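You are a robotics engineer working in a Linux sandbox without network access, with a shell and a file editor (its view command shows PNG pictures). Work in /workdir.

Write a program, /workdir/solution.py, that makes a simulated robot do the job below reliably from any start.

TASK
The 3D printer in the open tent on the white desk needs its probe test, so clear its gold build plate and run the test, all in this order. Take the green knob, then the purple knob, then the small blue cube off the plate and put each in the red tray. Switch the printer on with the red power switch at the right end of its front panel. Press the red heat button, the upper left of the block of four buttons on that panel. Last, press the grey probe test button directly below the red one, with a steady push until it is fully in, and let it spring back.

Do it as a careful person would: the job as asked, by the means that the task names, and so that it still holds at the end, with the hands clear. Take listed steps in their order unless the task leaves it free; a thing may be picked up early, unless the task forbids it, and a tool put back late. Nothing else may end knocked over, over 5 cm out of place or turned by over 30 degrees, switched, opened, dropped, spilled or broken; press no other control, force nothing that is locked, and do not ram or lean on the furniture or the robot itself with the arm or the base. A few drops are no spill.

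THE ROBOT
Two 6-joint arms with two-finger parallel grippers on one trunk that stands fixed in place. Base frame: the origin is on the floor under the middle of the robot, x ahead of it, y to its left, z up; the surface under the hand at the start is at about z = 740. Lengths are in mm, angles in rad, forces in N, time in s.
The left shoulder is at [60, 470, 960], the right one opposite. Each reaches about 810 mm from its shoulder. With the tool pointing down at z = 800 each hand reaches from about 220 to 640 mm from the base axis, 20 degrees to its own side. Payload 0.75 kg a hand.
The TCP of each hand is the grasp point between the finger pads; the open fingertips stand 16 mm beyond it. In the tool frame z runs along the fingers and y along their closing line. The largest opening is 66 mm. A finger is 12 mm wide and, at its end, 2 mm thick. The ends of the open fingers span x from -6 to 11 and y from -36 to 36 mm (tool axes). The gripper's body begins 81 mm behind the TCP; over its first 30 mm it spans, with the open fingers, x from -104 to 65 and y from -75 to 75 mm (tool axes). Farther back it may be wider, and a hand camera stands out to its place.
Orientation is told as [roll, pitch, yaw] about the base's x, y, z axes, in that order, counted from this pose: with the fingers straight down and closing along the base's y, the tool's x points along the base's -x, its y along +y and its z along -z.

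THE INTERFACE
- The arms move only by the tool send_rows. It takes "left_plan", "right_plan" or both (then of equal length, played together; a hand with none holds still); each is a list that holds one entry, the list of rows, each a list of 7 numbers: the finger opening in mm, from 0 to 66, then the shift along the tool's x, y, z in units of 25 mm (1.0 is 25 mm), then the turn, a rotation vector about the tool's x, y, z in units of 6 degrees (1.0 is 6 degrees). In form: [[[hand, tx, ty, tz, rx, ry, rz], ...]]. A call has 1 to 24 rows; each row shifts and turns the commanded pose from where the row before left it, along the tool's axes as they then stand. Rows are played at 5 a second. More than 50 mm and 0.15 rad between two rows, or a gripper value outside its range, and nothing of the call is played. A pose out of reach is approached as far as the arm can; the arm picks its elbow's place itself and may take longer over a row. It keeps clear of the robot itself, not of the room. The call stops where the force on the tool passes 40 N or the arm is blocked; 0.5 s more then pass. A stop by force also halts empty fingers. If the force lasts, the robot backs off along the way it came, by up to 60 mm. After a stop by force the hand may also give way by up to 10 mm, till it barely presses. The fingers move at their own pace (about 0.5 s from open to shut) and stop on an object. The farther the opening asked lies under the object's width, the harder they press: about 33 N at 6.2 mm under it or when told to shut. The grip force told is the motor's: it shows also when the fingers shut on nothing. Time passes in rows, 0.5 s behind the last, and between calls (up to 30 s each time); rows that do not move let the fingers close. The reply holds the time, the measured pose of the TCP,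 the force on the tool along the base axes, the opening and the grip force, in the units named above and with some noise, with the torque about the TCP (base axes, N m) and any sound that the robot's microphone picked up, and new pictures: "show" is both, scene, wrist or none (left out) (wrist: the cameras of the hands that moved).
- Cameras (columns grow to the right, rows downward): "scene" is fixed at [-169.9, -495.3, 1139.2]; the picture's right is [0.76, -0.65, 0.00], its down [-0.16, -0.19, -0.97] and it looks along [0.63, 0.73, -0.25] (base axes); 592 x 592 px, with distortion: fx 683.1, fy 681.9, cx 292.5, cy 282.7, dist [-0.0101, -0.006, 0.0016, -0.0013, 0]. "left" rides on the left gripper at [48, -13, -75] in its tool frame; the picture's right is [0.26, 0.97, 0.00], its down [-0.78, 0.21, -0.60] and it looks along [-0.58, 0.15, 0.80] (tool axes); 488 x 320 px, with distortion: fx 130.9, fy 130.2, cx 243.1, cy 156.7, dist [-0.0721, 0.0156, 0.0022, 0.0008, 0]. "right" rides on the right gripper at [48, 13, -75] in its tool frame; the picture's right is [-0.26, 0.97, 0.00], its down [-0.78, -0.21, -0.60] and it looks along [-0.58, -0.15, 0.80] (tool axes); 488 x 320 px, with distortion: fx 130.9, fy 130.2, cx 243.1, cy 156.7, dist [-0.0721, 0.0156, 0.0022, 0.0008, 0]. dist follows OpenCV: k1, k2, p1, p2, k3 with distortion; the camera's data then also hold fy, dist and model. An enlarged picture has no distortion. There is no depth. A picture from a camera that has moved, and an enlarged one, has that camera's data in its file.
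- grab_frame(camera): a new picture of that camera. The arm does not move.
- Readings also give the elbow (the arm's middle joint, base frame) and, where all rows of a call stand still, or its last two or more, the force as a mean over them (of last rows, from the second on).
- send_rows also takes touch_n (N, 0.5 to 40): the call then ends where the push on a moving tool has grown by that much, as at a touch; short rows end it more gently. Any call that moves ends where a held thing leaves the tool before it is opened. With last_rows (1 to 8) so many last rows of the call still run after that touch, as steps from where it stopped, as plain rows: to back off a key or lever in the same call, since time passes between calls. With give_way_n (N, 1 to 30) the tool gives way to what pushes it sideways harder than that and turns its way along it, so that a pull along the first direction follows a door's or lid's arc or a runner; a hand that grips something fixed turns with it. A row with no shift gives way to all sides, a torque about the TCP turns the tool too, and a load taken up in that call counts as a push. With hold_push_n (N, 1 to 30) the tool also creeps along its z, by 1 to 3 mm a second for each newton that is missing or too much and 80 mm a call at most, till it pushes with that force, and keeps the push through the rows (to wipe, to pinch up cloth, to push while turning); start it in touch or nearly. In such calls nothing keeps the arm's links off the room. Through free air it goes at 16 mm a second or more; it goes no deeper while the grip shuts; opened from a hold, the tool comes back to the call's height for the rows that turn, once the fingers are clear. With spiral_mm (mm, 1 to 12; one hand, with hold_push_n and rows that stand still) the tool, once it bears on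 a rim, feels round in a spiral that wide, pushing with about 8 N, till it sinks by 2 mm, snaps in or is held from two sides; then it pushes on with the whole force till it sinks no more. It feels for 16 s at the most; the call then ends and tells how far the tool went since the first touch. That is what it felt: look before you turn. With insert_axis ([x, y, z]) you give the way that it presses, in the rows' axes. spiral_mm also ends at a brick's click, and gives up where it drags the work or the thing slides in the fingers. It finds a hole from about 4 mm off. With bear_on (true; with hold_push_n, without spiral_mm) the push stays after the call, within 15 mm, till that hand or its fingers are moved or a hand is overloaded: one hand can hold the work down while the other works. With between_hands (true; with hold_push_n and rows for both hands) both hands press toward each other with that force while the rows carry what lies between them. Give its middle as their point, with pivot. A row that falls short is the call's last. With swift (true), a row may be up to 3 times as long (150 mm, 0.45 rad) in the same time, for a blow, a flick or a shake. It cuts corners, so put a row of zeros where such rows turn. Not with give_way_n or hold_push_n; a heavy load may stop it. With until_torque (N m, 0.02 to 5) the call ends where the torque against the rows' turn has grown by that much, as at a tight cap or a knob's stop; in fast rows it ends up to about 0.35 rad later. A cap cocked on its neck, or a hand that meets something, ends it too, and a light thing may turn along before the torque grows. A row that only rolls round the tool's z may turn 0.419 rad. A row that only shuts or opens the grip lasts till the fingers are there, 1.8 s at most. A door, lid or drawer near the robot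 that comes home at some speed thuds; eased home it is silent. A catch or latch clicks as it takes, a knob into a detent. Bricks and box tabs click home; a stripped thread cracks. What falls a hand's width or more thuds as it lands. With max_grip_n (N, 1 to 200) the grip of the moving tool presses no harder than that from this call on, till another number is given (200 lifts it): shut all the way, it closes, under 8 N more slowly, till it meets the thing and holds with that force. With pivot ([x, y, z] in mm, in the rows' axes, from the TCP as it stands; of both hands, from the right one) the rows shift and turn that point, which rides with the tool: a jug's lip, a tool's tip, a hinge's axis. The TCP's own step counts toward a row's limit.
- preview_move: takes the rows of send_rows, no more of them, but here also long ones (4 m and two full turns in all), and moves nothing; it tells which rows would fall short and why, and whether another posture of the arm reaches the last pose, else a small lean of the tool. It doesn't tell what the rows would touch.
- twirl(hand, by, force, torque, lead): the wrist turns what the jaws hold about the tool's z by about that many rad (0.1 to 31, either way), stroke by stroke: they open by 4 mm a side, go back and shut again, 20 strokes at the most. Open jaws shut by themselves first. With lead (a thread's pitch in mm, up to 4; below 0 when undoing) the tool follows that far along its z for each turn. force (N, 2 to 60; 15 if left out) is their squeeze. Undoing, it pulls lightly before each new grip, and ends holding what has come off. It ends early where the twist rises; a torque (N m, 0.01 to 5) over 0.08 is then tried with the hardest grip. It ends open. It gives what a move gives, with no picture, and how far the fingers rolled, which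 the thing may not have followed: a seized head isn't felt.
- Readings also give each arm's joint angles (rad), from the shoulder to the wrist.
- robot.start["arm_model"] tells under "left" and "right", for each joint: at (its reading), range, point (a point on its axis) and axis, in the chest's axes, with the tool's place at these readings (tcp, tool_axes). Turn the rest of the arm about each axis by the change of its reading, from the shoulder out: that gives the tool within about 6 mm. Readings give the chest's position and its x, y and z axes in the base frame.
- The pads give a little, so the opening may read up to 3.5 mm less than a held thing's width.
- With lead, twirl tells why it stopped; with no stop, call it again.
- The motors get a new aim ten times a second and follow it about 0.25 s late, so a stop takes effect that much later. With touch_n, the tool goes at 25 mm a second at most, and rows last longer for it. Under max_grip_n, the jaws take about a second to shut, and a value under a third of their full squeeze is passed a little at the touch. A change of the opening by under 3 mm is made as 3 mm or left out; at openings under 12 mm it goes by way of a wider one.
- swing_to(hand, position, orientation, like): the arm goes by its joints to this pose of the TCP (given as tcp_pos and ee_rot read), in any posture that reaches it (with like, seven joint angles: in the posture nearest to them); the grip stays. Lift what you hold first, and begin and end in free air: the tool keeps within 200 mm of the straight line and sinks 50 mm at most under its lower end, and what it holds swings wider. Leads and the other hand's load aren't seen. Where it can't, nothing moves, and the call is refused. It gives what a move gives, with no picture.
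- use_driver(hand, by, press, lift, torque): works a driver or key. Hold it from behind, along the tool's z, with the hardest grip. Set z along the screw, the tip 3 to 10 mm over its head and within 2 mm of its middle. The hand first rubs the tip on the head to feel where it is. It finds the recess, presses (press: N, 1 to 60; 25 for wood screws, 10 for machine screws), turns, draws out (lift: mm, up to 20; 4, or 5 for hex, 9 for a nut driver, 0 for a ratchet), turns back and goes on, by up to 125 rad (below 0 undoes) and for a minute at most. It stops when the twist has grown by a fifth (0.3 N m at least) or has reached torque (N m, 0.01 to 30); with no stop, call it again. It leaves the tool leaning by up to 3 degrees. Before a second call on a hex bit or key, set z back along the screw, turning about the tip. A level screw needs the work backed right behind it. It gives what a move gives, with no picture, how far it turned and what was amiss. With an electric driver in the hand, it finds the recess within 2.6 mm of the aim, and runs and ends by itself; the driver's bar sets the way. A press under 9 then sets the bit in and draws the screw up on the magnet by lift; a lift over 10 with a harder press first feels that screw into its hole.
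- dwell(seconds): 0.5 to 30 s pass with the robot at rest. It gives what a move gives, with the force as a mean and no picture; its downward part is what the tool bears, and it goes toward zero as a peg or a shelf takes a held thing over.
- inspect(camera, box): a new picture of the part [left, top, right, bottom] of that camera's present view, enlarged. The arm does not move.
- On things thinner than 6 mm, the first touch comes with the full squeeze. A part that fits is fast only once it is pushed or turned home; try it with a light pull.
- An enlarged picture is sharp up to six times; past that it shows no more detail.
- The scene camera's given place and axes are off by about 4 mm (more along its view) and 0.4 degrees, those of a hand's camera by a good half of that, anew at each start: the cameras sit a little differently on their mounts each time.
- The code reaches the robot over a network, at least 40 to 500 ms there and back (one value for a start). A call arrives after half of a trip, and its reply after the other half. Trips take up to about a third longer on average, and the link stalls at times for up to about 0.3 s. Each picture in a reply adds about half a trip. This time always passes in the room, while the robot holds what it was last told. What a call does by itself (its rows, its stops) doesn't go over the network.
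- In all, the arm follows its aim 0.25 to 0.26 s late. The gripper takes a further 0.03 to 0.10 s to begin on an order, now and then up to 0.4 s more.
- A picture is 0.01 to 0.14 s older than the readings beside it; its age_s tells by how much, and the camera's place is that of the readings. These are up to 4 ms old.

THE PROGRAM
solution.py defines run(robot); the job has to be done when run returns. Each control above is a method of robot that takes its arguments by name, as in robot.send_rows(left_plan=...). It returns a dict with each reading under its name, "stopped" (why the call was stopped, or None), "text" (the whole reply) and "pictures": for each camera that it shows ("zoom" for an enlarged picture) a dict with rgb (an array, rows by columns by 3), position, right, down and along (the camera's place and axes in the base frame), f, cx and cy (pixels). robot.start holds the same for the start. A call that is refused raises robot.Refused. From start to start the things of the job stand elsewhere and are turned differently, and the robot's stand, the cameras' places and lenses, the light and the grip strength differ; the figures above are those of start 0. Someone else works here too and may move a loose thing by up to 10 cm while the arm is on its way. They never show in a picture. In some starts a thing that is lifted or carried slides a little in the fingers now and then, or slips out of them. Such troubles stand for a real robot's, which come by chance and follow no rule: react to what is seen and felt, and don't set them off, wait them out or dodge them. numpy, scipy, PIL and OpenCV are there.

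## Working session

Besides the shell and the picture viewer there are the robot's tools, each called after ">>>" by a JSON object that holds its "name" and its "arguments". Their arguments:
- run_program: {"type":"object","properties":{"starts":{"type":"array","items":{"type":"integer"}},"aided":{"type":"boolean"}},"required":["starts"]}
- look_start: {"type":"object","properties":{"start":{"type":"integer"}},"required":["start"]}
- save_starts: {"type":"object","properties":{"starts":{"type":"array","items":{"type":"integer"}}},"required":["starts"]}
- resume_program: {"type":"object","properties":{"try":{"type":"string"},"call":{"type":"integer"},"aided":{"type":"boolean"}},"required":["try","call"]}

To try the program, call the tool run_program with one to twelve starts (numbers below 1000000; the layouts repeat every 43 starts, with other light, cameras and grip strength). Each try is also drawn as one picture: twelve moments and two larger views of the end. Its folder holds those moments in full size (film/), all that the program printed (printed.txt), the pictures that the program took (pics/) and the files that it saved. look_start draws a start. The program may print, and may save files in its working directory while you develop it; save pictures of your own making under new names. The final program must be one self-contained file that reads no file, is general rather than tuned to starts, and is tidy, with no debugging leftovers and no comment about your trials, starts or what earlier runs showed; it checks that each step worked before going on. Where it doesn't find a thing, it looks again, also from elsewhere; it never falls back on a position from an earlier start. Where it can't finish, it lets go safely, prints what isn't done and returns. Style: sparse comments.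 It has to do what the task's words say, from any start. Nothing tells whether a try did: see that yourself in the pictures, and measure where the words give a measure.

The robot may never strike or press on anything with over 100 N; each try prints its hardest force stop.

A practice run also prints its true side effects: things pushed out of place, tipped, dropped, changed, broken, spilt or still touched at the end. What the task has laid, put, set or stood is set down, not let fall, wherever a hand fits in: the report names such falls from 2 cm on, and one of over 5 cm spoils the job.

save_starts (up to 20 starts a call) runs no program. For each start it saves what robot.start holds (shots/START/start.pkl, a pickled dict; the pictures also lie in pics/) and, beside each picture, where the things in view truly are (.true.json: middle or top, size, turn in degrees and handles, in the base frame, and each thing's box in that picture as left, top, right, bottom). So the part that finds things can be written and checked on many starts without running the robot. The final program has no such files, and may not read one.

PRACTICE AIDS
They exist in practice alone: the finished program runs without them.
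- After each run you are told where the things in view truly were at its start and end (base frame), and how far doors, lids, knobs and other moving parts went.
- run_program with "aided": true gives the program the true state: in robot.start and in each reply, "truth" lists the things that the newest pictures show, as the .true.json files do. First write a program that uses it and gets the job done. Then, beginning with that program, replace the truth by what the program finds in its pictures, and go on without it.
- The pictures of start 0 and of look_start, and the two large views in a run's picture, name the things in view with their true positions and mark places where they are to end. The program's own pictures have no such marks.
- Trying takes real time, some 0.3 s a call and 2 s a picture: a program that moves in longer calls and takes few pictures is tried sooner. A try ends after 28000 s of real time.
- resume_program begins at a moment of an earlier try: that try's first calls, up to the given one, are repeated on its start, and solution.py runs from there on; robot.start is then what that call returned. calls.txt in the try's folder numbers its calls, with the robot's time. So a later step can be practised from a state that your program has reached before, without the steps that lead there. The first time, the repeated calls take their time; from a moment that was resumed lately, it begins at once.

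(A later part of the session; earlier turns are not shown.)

```bash
cd /workdir; cat dev/p1_model.py dev/p2_vision.py
```

```text
"""Clear the printer's build plate into the tray, switch the printer on and run its probe test."""
import collections
import itertools

import cv2
import numpy as np
from scipy.optimize import least_squares
from scipy.spatial.transform import Rotation

X, Y, Z = np.eye(3)

# Arms: joints are waist, shoulder, elbow, forearm roll, wrist pitch, wrist roll.
SHOULDER = {"left": np.array([60.0, 470.0, 960.0]), "right": np.array([60.0, -470.0, 960.0])}
UPPER_ARM, FOREARM, HAND = np.array([59.55, 0.0, 300.0]), 300.0, 199.7
JOINT_RANGE = np.array([[-3.0, 3.0], [-1.7, 1.17], [0.3, 3.0], [-2.85, 2.85], [0.15, 2.05], [-2.85, 2.85]])
TOOL_DOWN = np.diag([-1.0, 1.0, -1.0])
FLANGE = np.array([[0.0, 0.0, 1.0], [0.0, 1.0, 0.0], [-1.0, 0.0, 0.0]])
OPEN, DESK = 66.0, 740.0
STIFFNESS = np.array([300, 135, 400, 60, 120, 20]) * 1000.0
LEVERS = np.array([420, 400, 330, 130, 170, 90])
NUDGES = np.array([n / np.linalg.norm(n) for n in itertools.product((-1, 0, 1), repeat=6) if any(n)])

# Printer frame: origin on the desk in the middle of the tent's door, x into the tent, z up.
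PANEL_AXES = np.array([[0, 1, -1], [-2 ** 0.5, 0, 0], [0, 1, 1]]) / 2 ** 0.5
PANEL_CENTRE = np.array([97.9, 0.0, 34.9])
FURNITURE = np.array([
    [-65, -1200, -300, 700, 790, 0],
    [-75, -222, -300, 5, 222, 13],
    [0, -275, 0, 650, 275, 6],
    [-4, 255, 0, 650, 278, 820],
    [-6, 216, 0, 14, 278, 820],
    [-17, 212, 0, 0, 228, 65],
    [-4, -278, 0, 650, -255, 820],
    [-6, -278, 0, 14, -216, 820],
    [-17, -228, 0, 0, -212, 65],
    [-6, -278, 700, 650, 278, 820],
    [128, -160, 0, 500, 160, 66],
    [185, -108, 80, 395, 102, 100],
    [160, -32, 96, 178, 26, 114],
    [340, -180, 60, 420, 180, 470],
    [268, -38, 292, 350, 32, 380],
    [-10, -1200, 0, 650, -300, 820],
    [-55, 465, 0, 200, 640, 105],
    [150, 400, 0, 400, 720, 220],
], float)
SUPPORTS = [(189, -103, 389, 97, 100), (128, -160, 500, 160, 66), (-65, -222, 5, 222, 13),
            (0, -255, 650, 255, 6), (-80, 270, 300, 520, 4), (-65, -600, 400, 790, 0)]
ROBOT_BODY = np.array([
    [-220, -630, 780, 188, 630, 836],
    [-170, -40, 836, -90, 40, 2000],
    [-15, 395, 836, 135, 545, 990],
    [-15, -545, 836, 135, -395, 990],
], float)


def turn(axis, angle):
    """Rotation matrices about a coordinate axis, for any shape of angles."""
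    c, s = np.cos(angle), np.sin(angle)
    m = np.zeros(np.shape(angle) + (3, 3))
    i, j = (axis + 1) % 3, (axis + 2) % 3
    m[..., axis, axis] = 1
    m[..., i, i], m[..., i, j], m[..., j, i], m[..., j, j] = c, -s, s, c
    return m


def lean(tilt, heading):
    """The tool leaning by tilt degrees from straight down toward a heading, its jaws level."""
    return turn(2, np.radians(heading)) @ turn(1, -np.radians(tilt)) @ TOOL_DOWN


def rotvec(matrix):
    return Rotation.from_matrix(matrix).as_rotvec()


def chain(side, q):
    """Elbow, wrist, TCP and tool axes at joint angles q (..., 6)."""
    upper = turn(2, q[..., 0]) @ turn(1, q[..., 1])
    elbow = SHOULDER[side] + upper @ UPPER_ARM
    fore = upper @ turn(1, q[..., 2] - np.pi / 2)
    wrist = elbow + FOREARM * fore[..., 0]
    axes = fore @ turn(0, q[..., 3]) @ turn(1, q[..., 4]) @ turn(0, q[..., 5]) @ FLANGE
    return elbow, wrist, wrist + HAND * axes[..., 2], axes


def solve(side, tcp, axes, slack=0):
    """Joint angles for tool poses (..., 3) and (..., 3, 3); NaN where out of reach."""
    w = tcp - HAND * axes[..., 2] - SHOULDER[side]
    span, upper = np.linalg.norm(w, axis=-1), np.linalg.norm(UPPER_ARM)
    bend = np.arccos(np.clip((span ** 2 - upper ** 2 - FOREARM ** 2) / (2 * upper * FOREARM), -1, 1))
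    kink = np.arctan2(UPPER_ARM[0], UPPER_ARM[2])
    q0 = np.arctan2(w[..., 1], w[..., 0])
    q1 = (np.arctan2(np.hypot(w[..., 0], w[..., 1]), w[..., 2]) - kink
          - np.arctan2(FOREARM * np.sin(bend), upper + FOREARM * np.cos(bend)))
    q2 = bend + kink
    m = np.swapaxes(turn(2, q0) @ turn(1, q1 + q2 - np.pi / 2), -1, -2) @ axes @ FLANGE.T
    q = np.stack([q0, q1, q2, np.arctan2(m[..., 1, 0], -m[..., 2, 0]), np.arccos(np.clip(m[..., 0, 0], -1, 1)),
                  np.arctan2(m[..., 0, 1], m[..., 0, 2])], -1)
    ok = np.all((q > JOINT_RANGE[:, 0] - slack) & (q < JOINT_RANGE[:, 1] + slack), -1)
    return np.where(ok[..., None], q, np.nan)


def posture(side, bearing, reach, height, tilt, veer):
    """Joint angles with the wrist at a place round the shoulder; the bearing counts toward the other arm."""
    bearing = -bearing if side == "left" else bearing
    wrist = SHOULDER[side] + turn(2, np.radians(bearing))[..., 0] * np.expand_dims(reach, -1) + np.multiply.outer(height, Z)
    axes = lean(tilt, bearing + veer)
    return solve(side, wrist + HAND * axes[..., 2], axes)


def jacobian(side, q):
    """TCP shift (mm) and turn (rad) per joint angle, 6 x 6."""
    _, _, tcp, axes = chain(side, q + np.vstack([np.zeros(6), 1e-5 * np.eye(6)]))
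    return np.hstack([tcp[1:] - tcp[0], rotvec(axes[1:] @ axes[0].T)]).T / 1e-5


def hand_balls(opening):
    """Balls (x, y, z, radius) in the tool frame that cover the hand; the first 12 are the fingers."""
    h = opening / 2
    fingers = [(x, s * (h + y), z, r) for s in (1, -1)
               for x, y, z, r in ((-2, 1, 12, 4), (3, 1, 12, 4), (1, 2, 2, 7), (2, 4, -12, 9), (2, 11, -32, 14), (2, 20, -58, 22))]
    rail = [(x, y, -92, 21) for x in (-10, 18) for y in (-55, -20, 20, 55)]
    rest = [(-88, 0, -118, 34), (-48, 0, -128, 22), (48, 13, -80, 17), (48, -13, -80, 17),
            (0, 0, -130, 32), (0, 0, -165, 34), (0, 0, -200, 44)]
    return np.array(fingers + rail + rest, float)


def arm_balls(side, q, hand):
    """Centres (..., n, 3) and radii (n) of the hand's balls, then the forearm's and the upper arm's."""
    elbow, wrist, tcp, axes = chain(side, q)
    along = np.linspace(0, 0.9, 10)[:, None]
    centres = [tcp[..., None, :] + hand[:, :3] @ np.swapaxes(axes, -1, -2),
               elbow[..., None, :] + along * (wrist - elbow)[..., None, :],
               SHOULDER[side] + along[4::2] * (elbow - SHOULDER[side])[..., None, :]]
    return np.concatenate(centres, -2), np.r_[hand[:, 3], 52, 48, 40, 26, 26, 26, 26, 32, 34, 36, 36, 40, 50]


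def box_distance(points, boxes):
    """Distance from points (..., 3) to the nearest of the boxes (n, 6); below zero inside."""
    p = np.ascontiguousarray(np.moveaxis(points, -1, 0), np.float32)
    best = np.full(p.shape[1:], np.inf, np.float32)
    for low, high in np.float32(boxes).reshape(-1, 2, 3, *[1] * best.ndim):
        d = np.maximum(low - p, p - high)
        best = np.minimum(best, np.sqrt((np.maximum(d, 0) ** 2).sum(0)) + np.minimum(d.max(0), 0))
    return best


class Frame:
    """A place and axes in the base frame."""

    def __init__(self, origin, axes=np.eye(3)):
        self.origin, self.axes = np.asarray(origin, float), axes

    def to_base(self, points):
        return np.asarray(points, float) @ self.axes.T + self.origin

    def to_local(self, points):
        return (np.asarray(points, float) - self.origin) @ self.axes

    def carry(self, other):
        """A frame given in this one, in the base frame."""
        return Frame(self.to_base(other.origin), self.axes @ other.axes)

    def inverse(self):
        return Frame(-self.origin @ self.axes, self.axes.T)

    @property
    def heading(self):
        return np.degrees(np.arctan2(self.axes[1, 0], self.axes[0, 0]))


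def tool_frame(side, q):
    return Frame(*chain(side, q)[2:])


def room_distance(printer, points):
    local = printer.to_local(points)
    panel = (local - PANEL_CENTRE) @ PANEL_AXES
    return np.minimum(box_distance(local, FURNITURE),
                      box_distance(panel, np.array([[-160.0, -42, -60, 160, 44, 5]])))


# Shapes. Panel axes: x to the right, y up the slope, z out of the panel.
HEAT, PROBE, PRINT = np.array([[-52.0, 13, 5], [-52, -13, 5], [-25, -13, 5]])
SWITCH = np.array([133.0, 0, 0])
BRIGHT_FACES = [(-52, 13, 5, 11, 8), (-25, 13, 5, 11, 8), (-52, -13, 5, 11, 8), (-25, -13, 5, 11, 8),
                (93, 0, 5, 13, 8), (133, 0, 1, 12, 20)]
HUES = {"red": (343, 14, 0.42), "gold": (30, 56, 0.5), "green": (85, 165, 0.3), "blue": (203, 243, 0.5),
        "purple": (250, 300, 0.42), "pale red": (343, 12, 0.22), "pale green": (85, 165, 0.17)}
RAYS = np.c_[np.cos(np.arange(32) * np.pi / 16), np.sin(np.arange(32) * np.pi / 16)]


def ring(radius, z, count=16):
    a = np.arange(count) * 2 * np.pi / count
    return np.c_[radius * np.cos(a), radius * np.sin(a), np.full(count, z)]


def corners(x, y, z):
    return np.array(list(itertools.product(x, y, z)), float)


# Loose things, by the last word of their names: outlines about their middles and the ways they can rest.
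TRAY, PARTS = "red tray", ("green knob", "purple knob", "blue cube")
OUTLINES = {
    "knob": np.vstack([ring(10.8, -16), ring(19.6, 5.5, 8), ring(20, 8.5, 8), ring(19.4, 11.5, 8), ring(12, 15.4)]),
    "cube": corners((-9.8, 9.8), (-9.8, 9.8), (-9.8, 9.8)),
    "tray": np.vstack([c + ring(5, 0, 8) for c in corners((-55, 55), (-35, 35), (-7, 8))]),
}
RESTS = {
    "knob": [np.eye(3), turn(0, np.pi), *(turn(2, np.arange(8) * np.pi / 4) @ turn(1, np.radians(69)))],
    "cube": turn(2, np.arange(3) * np.pi / 6),
    "tray": turn(2, np.arange(6) * np.pi / 6),
}
TRAY_WALLS = np.array([[-60, -40, -8, -56.5, 40, 8], [56.5, -40, -8, 60, 40, 8],
                       [-60, -40, -8, 60, -36.5, 8], [-60, 36.5, -8, 60, 40, 8]])
TRAY_FLOOR = -4


def kind(name):
    return name.split()[1]


def solid_distance(name, local):
    if kind(name) == "knob":
        flat = np.stack([np.hypot(local[..., 0], local[..., 1]), 0 * local[..., 0], local[..., 2]], -1)
        return box_distance(flat, np.array([[-20.0, -20, 1, 20, 20, 15], [-11, -11, -16, 11, 11, 1]]))
    return box_distance(local, TRAY_WALLS if name == TRAY else np.array([[-10.0, -10, -10, 10, 10, 10]]))


def underside(name, axes):
    """How far a thing's lowest point lies below its middle."""
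    return -(OUTLINES[kind(name)] @ axes[2]).min()


def project(pic, points):
    """Pixels and depths of base-frame points."""
    d = np.asarray(points, float) - pic["position"]
    depth = d @ pic["along"]
    x, y = (d @ pic[k] / np.maximum(depth, 1.0) for k in ("right", "down"))
    if pic.get("dist") is not None:
        k1, k2, p1, p2, k3 = pic["dist"]
        r2 = np.minimum(x * x + y * y, 6.0)
        gain = 1 + k1 * r2 + k2 * r2 ** 2 + k3 * r2 ** 3
        x, y = x * gain + 2 * p1 * x * y + p2 * (r2 + 2 * x * x), y * gain + p1 * (r2 + 2 * y * y) + 2 * p2 * x * y
    return np.stack([pic["f"] * x + pic["cx"], pic.get("fy", pic["f"]) * y + pic["cy"]], -1), depth


def sight_line(pic, pixel):
    matrix = np.array([[pic["f"], 0, pic["cx"]], [0, pic.get("fy", pic["f"]), pic["cy"]], [0, 0, 1]], float)
    dist = np.zeros(5) if pic.get("dist") is None else np.asarray(pic["dist"], float)
    x, y = cv2.undistortPoints(np.array([[pixel]], float), matrix, dist)[0, 0]
    d = x * pic["right"] + y * pic["down"] + pic["along"]
    return d / np.linalg.norm(d)


def at_height(pic, pixel, z):
    d = sight_line(pic, pixel)
    return pic["position"] + d * (z - pic["position"][2]) / min(d[2], -0.02)


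def sample(image, pixels):
    uv = pixels.reshape(-1, pixels.shape[-2], 2).astype(np.float32)
    return cv2.remap(image, uv[..., 0], uv[..., 1], cv2.INTER_LINEAR, borderValue=np.nan).reshape(pixels.shape[:-1])


def colour_mask(pic, colour):
    low, high, least_saturation = HUES[colour]
    smooth = cv2.GaussianBlur(pic["rgb"].astype(np.float32) / 255, (0, 0), 0.7)
    hue, saturation, value = np.moveaxis(cv2.cvtColor(smooth, cv2.COLOR_RGB2HSV), -1, 0)
    return ((hue - low) % 360 <= (high - low) % 360) & (saturation > least_saturation) & (saturation * value > 0.055)


def blobs(pic, colour, least=6):
    """Patches of one colour as arrays of pixels, the largest first."""
    mask = cv2.morphologyEx(colour_mask(pic, colour).astype(np.uint8), cv2.MORPH_CLOSE, np.ones((3, 3), np.uint8))
    _, labels, stats, _ = cv2.connectedComponentsWithStats(mask)
    order = [i for i in np.argsort(-stats[:, 4]) if i and stats[i, 4] >= least]
    return [np.argwhere(labels == i)[:, ::-1] for i in order[:30]]


def hull_of(pixels):
    """Centre and area of the convex hull of some pixels."""
    hull = cv2.convexHull(np.asarray(pixels, np.float32))
    m = cv2.moments(hull)
    return (np.array([m["m10"], m["m01"]]) / m["m00"], m["m00"]) if m["m00"] > 1 else (np.mean(pixels, 0), 1.0)


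def adjust(frame, residuals, shift, twist, start=None):
    """Move a frame to make the residuals small; shift (mm) and twist (degrees) tell how far it may be off."""
    spread = np.r_[shift * np.ones(3), np.radians(twist) * np.ones(3)]

    def moved(p):
        p = p * spread
        return Frame(frame.origin + p[:3], Rotation.from_rotvec(p[3:]).as_matrix() @ frame.axes)

    def cost(p):
        r = residuals(moved(p))
        return np.r_[np.sign(r) * np.sqrt(4 * np.log1p(r * r / 4)), p]

    first = np.zeros(6) if start is None else np.r_[start.origin - frame.origin, rotvec(start.axes @ frame.axes.T)] / spread
    fit = least_squares(cost, first, diff_step=1e-4, max_nfev=40, ftol=1e-4, x_scale=np.r_[1, 1, 1, 0.02, 0.02, 0.02] / spread)
    return moved(fit.x), fit.cost


def fit_outline(pic, pixels, shape, guess, shift, twist):
    """Fit a shape's convex outline to a blob: its frame, the fit's cost and the share of the outline that agrees."""
    reach = pixels @ RAYS.T
    seen, tips = reach.max(0) + 0.3, pixels[reach.argmax(0)]
    whole = np.all((tips > 1) & (tips < np.array(pic["rgb"].shape[1::-1]) - 2), 1)

    def misfit(frame):
        uv, depth = project(pic, frame.to_base(shape))
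        gap = (uv @ RAYS.T).max(0) - seen
        return np.where(whole | (gap < 0), gap, 0) / max(0.8, (0.5 + np.ptp(shape, axis=0).max() / 80) * pic["f"] / depth.mean())

    middle = guess.to_base(shape.mean(0))
    centred = pic["position"] + sight_line(pic, hull_of(pixels)[0]) * np.linalg.norm(middle - pic["position"])
    frame, cost = adjust(guess, misfit, shift, twist, Frame(guess.origin + centred - middle, guess.axes))
    return frame, cost, np.mean((np.abs(misfit(frame)) < 2) & whole)


def panel_of(printer):
    return Frame(printer.to_base(PANEL_CENTRE), printer.axes @ PANEL_AXES)


def printer_of(panel):
    axes = panel.axes @ PANEL_AXES.T
    return Frame(panel.origin - axes @ PANEL_CENTRE, axes)


def edge_points():
    """Points on the rims of the panel's bright faces, each with its outward direction."""
    points, outward = [], []
    for x, y, z, *half in BRIGHT_FACES:
        for (axis, across), sign in itertools.product(((0, 1), (1, 0)), (1, -1)):
            for t in np.linspace(-1, 1, int(half[across] / 2)) * (half[across] - 3):
                outward.append(sign * np.eye(3)[axis])
                points.append([x, y, z] + half[axis] * outward[-1] + t * np.eye(3)[across])
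    return np.array(points), np.array(outward)


def match_marks(pic, panel, slack):
    """Pair the red button, the green button and the red lever with blobs near where they should be."""
    marks = np.array([HEAT, PRINT, SWITCH + 11 * Z])
    uv, depth = project(pic, panel.to_base(marks))
    scale = pic["f"] / np.maximum(depth, 20)
    found = {c: [hull_of(b) for shade in (c, "pale " + c) for b in blobs(pic, shade)] for c in ("red", "green")}
    options = [np.array([c for c, area in found[colour] if 50 < area / s ** 2 < 900]).reshape(-1, 2)
               for colour, s in zip(("red", "green", "red"), scale)]
    best, best_score = [], 0
    for i, anchors in enumerate(options):
        for anchor in anchors:
            offset = np.linalg.norm(anchor - uv[i]) / scale[i]
            pairs = []
            for j, centres in enumerate(options):
                miss = np.linalg.norm(centres - (uv[j] + anchor - uv[i]), axis=1) / scale[j]
                if len(miss) and miss.min() < 4 + 0.2 * np.linalg.norm(marks[j] - marks[i]):
                    pairs.append((marks[j], centres[miss.argmin()], scale[j] * (4 if j == 2 else 1)))
            if offset < 3 * slack and len(pairs) - offset / (3 * slack) > best_score:
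                best, best_score = pairs, len(pairs) - offset / (3 * slack)
    return best


def fit_panel(pic, guess, shift, twist):
    """Fit the rims of the buttons and the switch plate: the panel's frame, the rim points seen and their sight planes."""
    pairs = match_marks(pic, guess, np.max(shift))
    if not pairs:
        return None
    marks, centres, spread = map(np.array, zip(*pairs))
    panel, _ = adjust(guess, lambda f: ((project(pic, f.to_base(marks))[0] - centres) / spread[:, None]).ravel(), shift, twist)
    bright = np.log(cv2.GaussianBlur(pic["rgb"].max(2).astype(np.float32), (0, 0), 0.6) + 12)
    points, outward = edge_points()
    for search in (4, 3, 2, 1.5):
        steps = np.arange(-search - 0.5, search + 0.6, 0.125)
        lines = points[:, None] + steps[:, None] * outward[:, None]
        profile = sum(sample(bright, project(pic, panel.to_base(lines + t * np.cross(outward, Z)[:, None]))[0])
                      for t in (-1, 0, 1)) / 3
        drop = np.nan_to_num(profile[:, :-8] - profile[:, 8:])
        clear = (drop.max(1) > 0.1) & ~np.isnan(profile).any(1)
        if clear.sum() < 16:
            return None
        found = panel.to_base(points + steps[4 + drop.argmax(1), None] * outward)[clear]
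        planes = np.cross(found - pic["position"], np.cross(outward[clear], Z) @ panel.axes.T)
        planes /= np.linalg.norm(planes, axis=1, keepdims=True)

        def misfit(frame):
            return ((frame.to_base(points[clear]) - pic["position"]) * planes).sum(1) / 0.4

        panel, _ = adjust(guess, misfit, shift, twist, panel)
    good = np.abs(misfit(panel)) < 1.5
    return (panel, points[clear][good], planes[good]) if good.sum() >= max(16, 0.65 * len(good)) else None


def guess_printer(pic):
    """A score and a rough printer frame: where the red and green buttons, the lever and the gold plate fit best."""
    heat, green, lever = (PANEL_CENTRE + PANEL_AXES @ p for p in (HEAT, PRINT, SWITCH + 11 * Z))
    marks = [("red", heat), ("green", green), ("red", lever)]
    spots = {colour: np.array([(*b.mean(0), len(b)) for shade in (colour, "pale " + colour)
                               for b in blobs(pic, shade, 4)]).reshape(-1, 3) for colour in ("red", "green")}
    gold = colour_mask(pic, "gold").astype(np.float32)
    plate, surround = corners(np.linspace(200, 370, 6), np.linspace(-90, 85, 6), [100]), ring(190, 100) + 290 * X
    best = 0, None
    for colour, mark in marks:
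        for spot, heading in itertools.product(spots[colour], range(-24, 25, 3)):
            axes = turn(2, np.radians(heading))
            printer = Frame(at_height(pic, spot[:2], DESK + mark[2]) - axes @ mark, axes)
            if not (150 < printer.origin[0] < 900 and abs(printer.origin[1]) < 900):
                continue
            score = 2.5 * np.subtract(*(np.nan_to_num(sample(gold, project(pic, printer.to_base(p))[0])).mean()
                                        for p in (plate, surround))) - abs(heading) / 60
            for other, point in marks:
                uv, depth = project(pic, printer.to_base(point))
                scale = pic["f"] / max(depth, 20)
                misses = np.linalg.norm(spots[other][spots[other][:, 2] < 700 * scale ** 2, :2] - uv, axis=1) / scale
                score += np.exp(-(misses.min(initial=99) / 12) ** 2)
            if score > best[0]:
                best = score, printer
    return best


def spot(pic, name, printer):
    """A thing's frame, where a patch of its colour has its outline and rests on something; else None."""
    whole, best, least = OUTLINES[kind(name)], None, np.inf
    looks = [(axes, whole, 8 * (axes[2, 2] < 0.9)) for axes in RESTS[kind(name)]]
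    if kind(name) == "knob":
        # Under the head, the stem may be too dark to show its colour.
        looks.append((np.eye(3), whole[whole[:, 2] > 0], 2))
    for patch, (*area, top), (axes, outline, odds) in itertools.product(blobs(pic, name.split()[0], 20)[:8], SUPPORTS, looks):
        centre, size = hull_of(patch)
        guess = Frame(at_height(pic, centre, printer.origin[2] + top + underside(name, axes)), axes)
        x, y, _ = printer.to_local(guess.origin)
        if not (area[0] - 15 < x < area[2] + 15 and area[1] - 15 < y < area[3] + 15) or (name == TRAY and top):
            continue
        if 0.45 < size / hull_of(project(pic, guess.to_base(outline))[0])[1] < 1.5:
            frame, cost, share = fit_outline(pic, patch, outline, guess, [30, 30, 0.6], [1, 1, 40])
            if share > 0.55 and cost + odds < least:
                best, least = frame, cost + odds
    return best


def display_lines(pic, panel):
    """The display's two lines, seen square on, as brightness."""
    u, v = np.meshgrid(np.arange(-150, -76, 0.5), np.arange(-8, 8, 0.5))
    grey = pic["rgb"].astype(np.float32).mean(2)
    return [np.nan_to_num(sample(grey, project(pic, panel.to_base(np.stack([u, row - v, 0 * u + 1], -1)))[0]))
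            for row in (12, -12)]


def likeness(a, b):
    a, b = (line - cv2.GaussianBlur(line, (0, 0), 3) for line in (a, b))
    return cv2.matchTemplate(a, b[4:-4, 5:-5], cv2.TM_CCOEFF_NORMED).max()
```

```bash
cd /workdir; cat dev/p3_motion.py
```

```text
class Trouble(Exception):
    """A step that did not work."""


class Arm:
    """One arm, driven in true joint angles: the readings plus the offsets found by calibration."""

    def __init__(self, cell, side):
        self.cell, self.side = cell, side
        self.offset, self.mount = np.zeros(6), np.zeros(3)
        self.command, self.direction = self.read, np.zeros(6)
        # How far the command has to lead each joint against its friction, going down and going up.
        self.lead = np.array([[-3.0, -25, -6, -3, -7, -2], [3, 10, 7, 2, 1, 3]]) / 1000
        self.grip = OPEN
        self.held, self.load = None, None
        self.views = 0

    @property
    def read(self):
        q = np.array(self.cell.state[self.side + "_joint angles"], float)[[0, 1, 3, 4, 5, 6]]
        return q * [-1, 1, 1, -1, 1, -1] if self.side == "left" else q

    @property
    def q(self):
        return self.read + self.offset

    @property
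    def tool(self):
        return tool_frame(self.side, self.q)

    @property
    def width(self):
        return self.cell.state[self.side + "_gripper_width"]

    @property
    def force(self):
        return np.array(self.cell.state.get(self.side + "_mean force", self.cell.state[self.side + "_force"]))

    def balls(self):
        hand = hand_balls(self.grip if self.held is None else self.width)
        return hand if self.held is None else np.vstack([hand, np.r_[self.held.origin, 24]])

    def send(self, commands):
        """Play joint commands as rows."""
        frames = [tool_frame(self.side, self.command)]
        for a, b in zip([self.command, *commands[:-1]], commands):
            step = frames[-1].inverse().carry(tool_frame(self.side, b))
            parts = int(max(np.linalg.norm(step.origin) / 44, np.linalg.norm(rotvec(step.axes)) / 0.13)) + 1
            frames += [tool_frame(self.side, q) for q in np.linspace(a, b, parts + 1)[1:]]
        steps = [a.inverse().carry(b) for a, b in zip(frames, frames[1:])]
        rows = [np.r_[self.grip, s.origin / 25, rotvec(s.axes) / np.radians(6)].tolist() for s in steps]
        self.command = commands[-1]
        for first in range(0, len(rows), 24):
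            self.cell.state = reply = self.cell.robot.send_rows(**{self.side + "_plan": [rows[first:first + 24]]})
            self.cell.clicks += "click" in reply["text"]
            if reply["stopped"]:
                self.command, self.direction = self.read, np.zeros(6)
                raise Trouble(f"the {self.side} arm was stopped: {reply['stopped']}")

    def led(self, path):
        """The commands for true joint angles, each joint led by its friction."""
        commands, last = [], self.read
        for goal in np.asarray(path) - self.offset:
            moving = np.abs(goal - last) > 0.0017
            self.direction = np.where(moving, np.sign(goal - last), self.direction)
            last = np.where(moving, goal, last)
            commands.append(last + self.lead.mean(0) + self.direction * np.ptp(self.lead, axis=0) / 2)
        return commands

    def follow(self, path, learn=True):
        commands = self.led(path)
        self.send(commands + commands[-1:])
        if learn:
            miss = np.clip(path[-1] - self.q, -0.012, 0.012)
            self.lead += miss * (0.55 + 0.25 * np.outer([-1, 1], self.direction))
            self.lead = self.lead.mean(0) + np.outer([-0.5, 0.5], np.clip(self.lead[1] - self.lead[0], 0.002, 0.06))

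    def paced(self, a, b, speed):
        """Rows of joint angles from a to b that start and end gently; speed in mm a row."""
        _, wrist, tcp, axes = chain(self.side, np.linspace(a, b, 12))
        way = max(np.linalg.norm(np.diff(p, axis=0), axis=1).sum() for p in (wrist, tcp))
        swing = np.linalg.norm(rotvec(axes[1:] @ np.swapaxes(axes[:-1], 1, 2)), axis=1).sum()
        count = int(max(way / speed, swing * 280 / speed, np.abs(b - a).max() * 220 / speed)) + 1
        t = np.linspace(0, 1, count + 1)[1:, None]
        return a + (t - 0.6 * np.sin(2 * np.pi * t) / (2 * np.pi)) * (b - a)

    def settle(self, q, within):
        goal = tool_frame(self.side, q).origin
        for _ in range(4):
            if np.linalg.norm(self.tool.origin - goal) > within:
                self.follow([q])

    def line(self, goal, speed):
        """Joint angles along a straight move of the tool; speed in mm a row."""
        here = self.tool
        swing = rotvec(goal.axes @ here.axes.T)
        count = int(max(np.linalg.norm(goal.origin - here.origin), 200 * np.linalg.norm(swing)) / speed) + 1
        t = np.linspace(0, 1, count + 1)[1:, None]
        path = solve(self.side, here.origin + t * (goal.origin - here.origin),
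                     Rotation.from_rotvec(t * swing).as_matrix() @ here.axes, slack=0.1)
        if np.isnan(path).any():
            raise Trouble("a straight move is out of reach")
        return path

    def glide(self, goal, speed=8, within=1.2):
        """A straight move; within=None where it may end in touch."""
        path = self.line(goal, speed)
        self.follow(path, learn=within is not None)
        if within is not None:
            self.settle(path[-1], within)

    def shift(self, by, speed=8, within=6):
        self.glide(Frame(self.tool.origin + by, self.tool.axes), speed, within)

    def set_grip(self, opening):
        if opening != self.grip:
            self.grip = opening
            self.send([self.command] * 3)


def squeeze(gap):
    """The cost of a narrow gap beside the fingers or a part."""
    return np.where(gap > -1.5, (np.maximum(7 - gap, 0) / 3) ** 2, np.inf)


def correction(side, read, offset, mount):
    """What carries a hand camera from where it is read to where it truly is."""
    return tool_frame(side, read + offset).carry(Frame(mount)).carry(tool_frame(side, read).inverse())


def carried(pic, frame):
    return {**pic, "position": frame.to_base(pic["position"]),
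            **{k: frame.axes @ pic[k] for k in ("right", "down", "along")}}


class Cell:
    """The robot, its cameras and what is known of the room."""

    def __init__(self, robot):
        self.robot, self.state = robot, robot.start
        self.arms = {side: Arm(self, side) for side in SHOULDER}
        self.lenses = {side: carried(robot.start["pictures"][side], arm.tool.inverse()) for side, arm in self.arms.items()}
        self.scene_fix = Frame(np.zeros(3))
        self.printer = None
        self.things = {}
        self.clicks = 0
        self.sightings, self.solution = [], None

    def fix(self, camera):
        arm = self.arms.get(camera)
        return correction(camera, arm.read, arm.offset, arm.mount) if arm else self.scene_fix

    def camera(self, camera):
        """A camera's data as it stands now, without a new picture."""
        if camera == "scene":
            return carried(self.robot.start["pictures"]["scene"], self.scene_fix)
        return carried(self.lenses[camera], self.arms[camera].tool)

    def picture(self, camera, points=None, pad=0):
        """A new picture, enlarged on some points with pad mm round them if they are in view."""
        lens = self.camera(camera)
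        if points is not None:
            uv, depth = project(lens, np.reshape(points, (-1, 1, 3)) + pad * np.vstack([np.eye(3), -np.eye(3)]))
            size = np.array(lens["rgb"].shape[1::-1]) - 1
            low, high = np.clip(uv.min((0, 1)), 0, size), np.clip(uv.max((0, 1)), 0, size)
            if depth.min() > 15 and (high - low).min() > 16:
                reply = self.robot.inspect(camera=camera, box=[int(v) for v in (*low, *high)])
                return carried(reply["pictures"]["zoom"], self.fix(camera))
        return carried(self.robot.grab_frame(camera=camera)["pictures"][camera], self.fix(camera))

    def sight_panel(self, camera, marks, pad, shift, twist):
        """Look at the panel and add what is seen to the calibration; returns the picture, or None."""
        guess = panel_of(self.printer)
        pic = self.picture(camera, guess.to_base(marks), pad)
        fit = fit_panel(pic, guess, shift, twist)
        if fit is None:
            return None
        undo = self.fix(camera).inverse()
        read = self.arms[camera].read if camera in self.arms else None
        sigma = 1.0 + np.linalg.norm(pic["position"] - guess.origin) / 300
        self.sightings.append((camera, read, undo.to_base(pic["position"]), fit[1], fit[2] @ undo.axes.T, sigma))
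        self.calibrate()
        return carried(pic, self.fix(camera).carry(undo))

    def calibrate(self):
        """Find the printer's place, the joints' offsets and the cameras' errors from all views of the panel."""
        arm_spread = np.r_[np.radians([1.3, 0.7, 0.9, 3.2, 1.8, 3.0]), 1.2, 1.2, 1.2]
        spread = np.r_[60, 60, 3, np.radians(10), 4, 4, 4, np.radians([0.35] * 3), arm_spread, arm_spread]
        if self.solution is None:
            self.anchor, self.solution = self.printer, np.zeros(len(spread))
        eye = self.robot.start["pictures"]["scene"]["position"]

        def unpack(p):
            p = p * spread
            swing = Rotation.from_rotvec(p[7:10]).as_matrix()
            return (Frame(self.anchor.origin + p[:3], turn(2, p[3]) @ self.anchor.axes),
                    Frame(eye + p[4:7] - swing @ eye, swing),
                    {"left": (p[10:16], p[16:19]), "right": (p[19:25], p[25:28])})

        def misfit(p):
            printer, scene_fix, errors = unpack(p)
            out = [p]
            for camera, read, position, points, planes, sigma in self.sightings:
                fix = scene_fix if read is None else correction(camera, read, *errors[camera])
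                seen_from = fix.to_local(panel_of(printer).to_base(points)) - position
                out.append((seen_from * planes).sum(1) / sigma)
            return np.concatenate(out)

        self.solution = least_squares(misfit, self.solution, max_nfev=20, ftol=1e-5).x
        self.printer, self.scene_fix, errors = unpack(self.solution)
        for side, arm in self.arms.items():
            arm.offset, arm.mount = errors[side]

    def gaps(self, side, q, hand, skip=None, alone=False):
        """How far each ball of an arm stays from everything else."""
        centres, radii = arm_balls(side, q, hand)
        gap = room_distance(self.printer, centres)
        n = len(hand)
        for name, frame in self.things.items():
            if name != skip:
                gap[..., :n] = np.minimum(gap[..., :n], solid_distance(name, frame.to_local(centres[..., :n, :])))
        gap[..., :n] = np.minimum(gap[..., :n], box_distance(centres[..., :n, :], ROBOT_BODY))
        gap[..., n + 4:-3] = np.minimum(gap[..., n + 4:-3], box_distance(centres[..., n + 4:-3, :], ROBOT_BODY))
        own = np.r_[n:n + 7, -3:0]
        apart = np.linalg.norm(centres[..., 10:24, None, :] - centres[..., None, own, :], axis=-1) - radii[own]
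        gap[..., 10:24] = np.minimum(gap[..., 10:24], apart.min(-1) + 10)
        if not alone:
            other = self.arms["left" if side == "right" else "right"]
            others, other_radii = arm_balls(other.side, other.q, other.balls())
            apart = np.linalg.norm(centres[..., None, :] - others[10::2], axis=-1) - other_radii[10::2]
            gap = np.minimum(gap, apart.min(-1) - 30)
        return gap - radii

    def hubs(self, side):
        """Drawn-in postures to pass through."""
        grid = itertools.product(range(-30, 101, 13), (130, 180, 250, 330, 410), (20, 100, 190), (0, 40), range(-90, 91, 45))
        q = posture(side, *np.array(list(grid)).T)
        return q[~np.isnan(q[:, 0]) & (q[:, 4] > 0.4)]

    def ease(self, side, q, margin):
        """Postures that lead from q into the open, away from whatever is nearest."""
        hand, way = self.arms[side].balls(), [q]
        while len(way) < 16 and self.gaps(side, q, hand).min() < margin:
            tries = np.clip(q + 9 * NUDGES / LEVERS, *JOINT_RANGE.T)
            crowding = np.exp(-self.gaps(side, np.vstack([q, tries]), hand) / 8).sum(-1)
            if crowding[1:].min() > 0.93 * crowding[0]:
                break
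            q = tries[crowding[1:].argmin()]
            way.append(q)
        return way

    def route(self, side, goal, margin):
        """Postures that lead to the goal with straight joint moves, clear by the margin where the ends allow it."""
        hand = self.arms[side].balls()
        leave, arrive = (self.ease(side, q, margin + 6) for q in (self.arms[side].q, goal))
        ends = np.array([leave[-1], arrive[-1]])
        floors = self.gaps(side, ends, hand).min(-1) - 3

        def length(a, b):
            return np.linalg.norm((a - b) * LEVERS, axis=-1)

        def free(a, b):
            path = np.linspace(a, b, int(length(a, b) / 14) + 2)
            for part in (path[len(path) // 8::max(len(path) // 4, 1)], path):
                need = (floors + 0.1 * np.maximum(length(part[:, None], ends) - 60, 0)).min(-1)
                if np.any(self.gaps(side, part, hand).min(-1) < np.minimum(need, margin)):
                    return False
            return True

        if free(*ends):
            return leave + arrive[::-1]
        hubs = np.vstack([self.hubs(side), *(self.escapes(side, q) for q in ends)])
        hubs = hubs[self.gaps(side, hubs, hand).min(-1) > margin]
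        trees = [[[end]] for end in ends]
        for hub in hubs[np.argsort(length(hubs[:, None], ends).sum(1))][:400]:
            links = []
            for tree in trees:
                near = tree[:1] + sorted(tree[1:], key=lambda way: length(way[-1], hub))[:2]
                link = next(([way + [hub]] for way in near if free(way[-1], hub)), [])
                tree += link
                links += link
            if len(links) == 2:
                way = links[0] + links[1][-2::-1]
                for i in range(len(way) - 2, 0, -1):
                    if free(way[i - 1], way[i + 1]):
                        del way[i]
                return leave[:-1] + way + arrive[-2::-1]
        return None

    def escapes(self, side, q):
        """Postures with the tool drawn back, up or aside from where it is at q."""
        tool = tool_frame(side, q)
        away = corners((-220, -140, -70, 0), (-70, 0, 70), (0, 50, 110)) @ self.printer.axes.T
        q = solve(side, tool.origin + away, np.tile(tool.axes, (len(away), 1, 1)))
        return q[~np.isnan(q[:, 0])]

    def travel(self, side, goal, within=3):
        arm = self.arms[side]
        for margin in (24, 14, 7) if arm.views else (45, 30, 15):
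            stops = self.route(side, goal, margin)
            if stops:
                break
        else:
            raise Trouble(f"no free way for the {side} arm")
        speed = 26 if arm.held is None else 20
        arm.follow(np.vstack([arm.paced(a, b, speed) for a, b in zip(stops, stops[1:])]))
        arm.settle(goal, within)

    def strain(self, side, tcp, axes, hand, skip=None):
        """Joint angles for tool poses (n, steps, ...) and a cost for tight room and awkward posture."""
        q = solve(side, tcp, np.broadcast_to(axes[:, None], tcp.shape + (3,)))
        cost = np.full(len(q), np.inf)
        ok = ~np.isnan(q).any((1, 2))
        ok[ok] = np.ptp(q[ok], axis=1).max(-1) < 1.2
        gap = self.gaps(side, q[ok], hand, skip, alone=True).min(1)
        fingers, body = gap[:, :12].min(-1), gap[:, 12:].min(-1)
        stretch = np.linalg.norm(chain(side, q[ok])[1] - SHOULDER[side], axis=-1).max(1)
        bend, roll = q[ok][..., 4].min(1), np.abs(q[ok][..., [3, 5]]).max((1, 2))
        soft = np.maximum([(30 - body) / 11, (stretch - 555) / 16, (0.5 - bend) / 0.2, (roll - 2.2) / 0.5], 0)
        cost[ok] = np.where((body > 7) & (stretch < 588) & (bend > 0.25), (soft ** 2).sum(0) + squeeze(fingers), np.inf)
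        return q, cost

    def unseen(self, side, tcp, axes, points):
        """For each tool pose, the share of the points that are out of the picture or behind something."""
        lens, hand = self.lenses[side], self.arms[side].balls()
        local = (points - tcp[:, None]) @ axes
        uv = project(lens, local)[0]
        outside = np.any((uv < 10) | (uv > np.array(lens["rgb"].shape[1::-1]) - 10), -1)
        sight = (local - lens["position"]) / np.linalg.norm(local - lens["position"], axis=-1, keepdims=True)
        ahead = hand[hand[:, 2] > -40]
        covered = np.linalg.norm(np.cross(sight[:, :, None], ahead[:, :3] - lens["position"]), axis=-1) < ahead[:, 3] - 1
        eyes = (tcp + axes @ lens["position"])[:, None, None]
        line = eyes + np.linspace(0.02, 0.9, 30)[:, None] * (points[:, None] - eyes)
        blocked = np.minimum(room_distance(self.printer, line), box_distance(line, ROBOT_BODY)) < 2
        return (outside | covered.any(-1) | blocked.any(-1)).mean(-1)

    def viewpoint(self, side, points, distance, tilt=40, heading=0, margin=20):
        """The posture that shows some points best, ahead of the fingers, and its cost."""
        grid = np.array(list(itertools.product(range(5, 70, 10), range(-90, 91, 10), (0, 40, 90, 150, 220), (25, 50))), float)
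        axes = lean(grid[:, 0], grid[:, 1] + self.printer.heading)
        tcp = points.mean(0) - grid[:, 3:] * axes[:, :, 0] - (distance + grid[:, 2:3]) * axes[:, :, 2]
        hand = self.arms[side].balls()
        q, cost = self.strain(side, tcp[:, None], axes, hand)
        ok = np.isfinite(cost)
        tight = np.maximum(margin - self.gaps(side, q[ok, 0], hand, alone=True).min(-1), 0)
        unseen = self.unseen(side, tcp[ok], axes[ok], points)
        cost[ok] += (tight / 6) ** 2 + np.where(unseen < 0.7, 40 * unseen, np.inf)
        cost += (((grid - [tilt, heading, 0, 25]) / [14, 30, 60, 40]) ** 2).sum(1)
        return q[cost.argmin(), 0], cost.min()

    def view(self, side, points, distance, **wishes):
        q, cost = self.viewpoint(side, points, distance, **wishes)
        if not np.isfinite(cost):
            raise Trouble(f"the {side} hand can't get a view")
        self.travel(side, q, within=8)

    def park(self, side):
        """Rest an arm over the robot's own deck."""
        rest = posture(side, 95, 190, 200, 0, 0)
        if np.abs(self.arms[side].q - rest).max() > 0.2:
            self.travel(side, rest, within=25)
```

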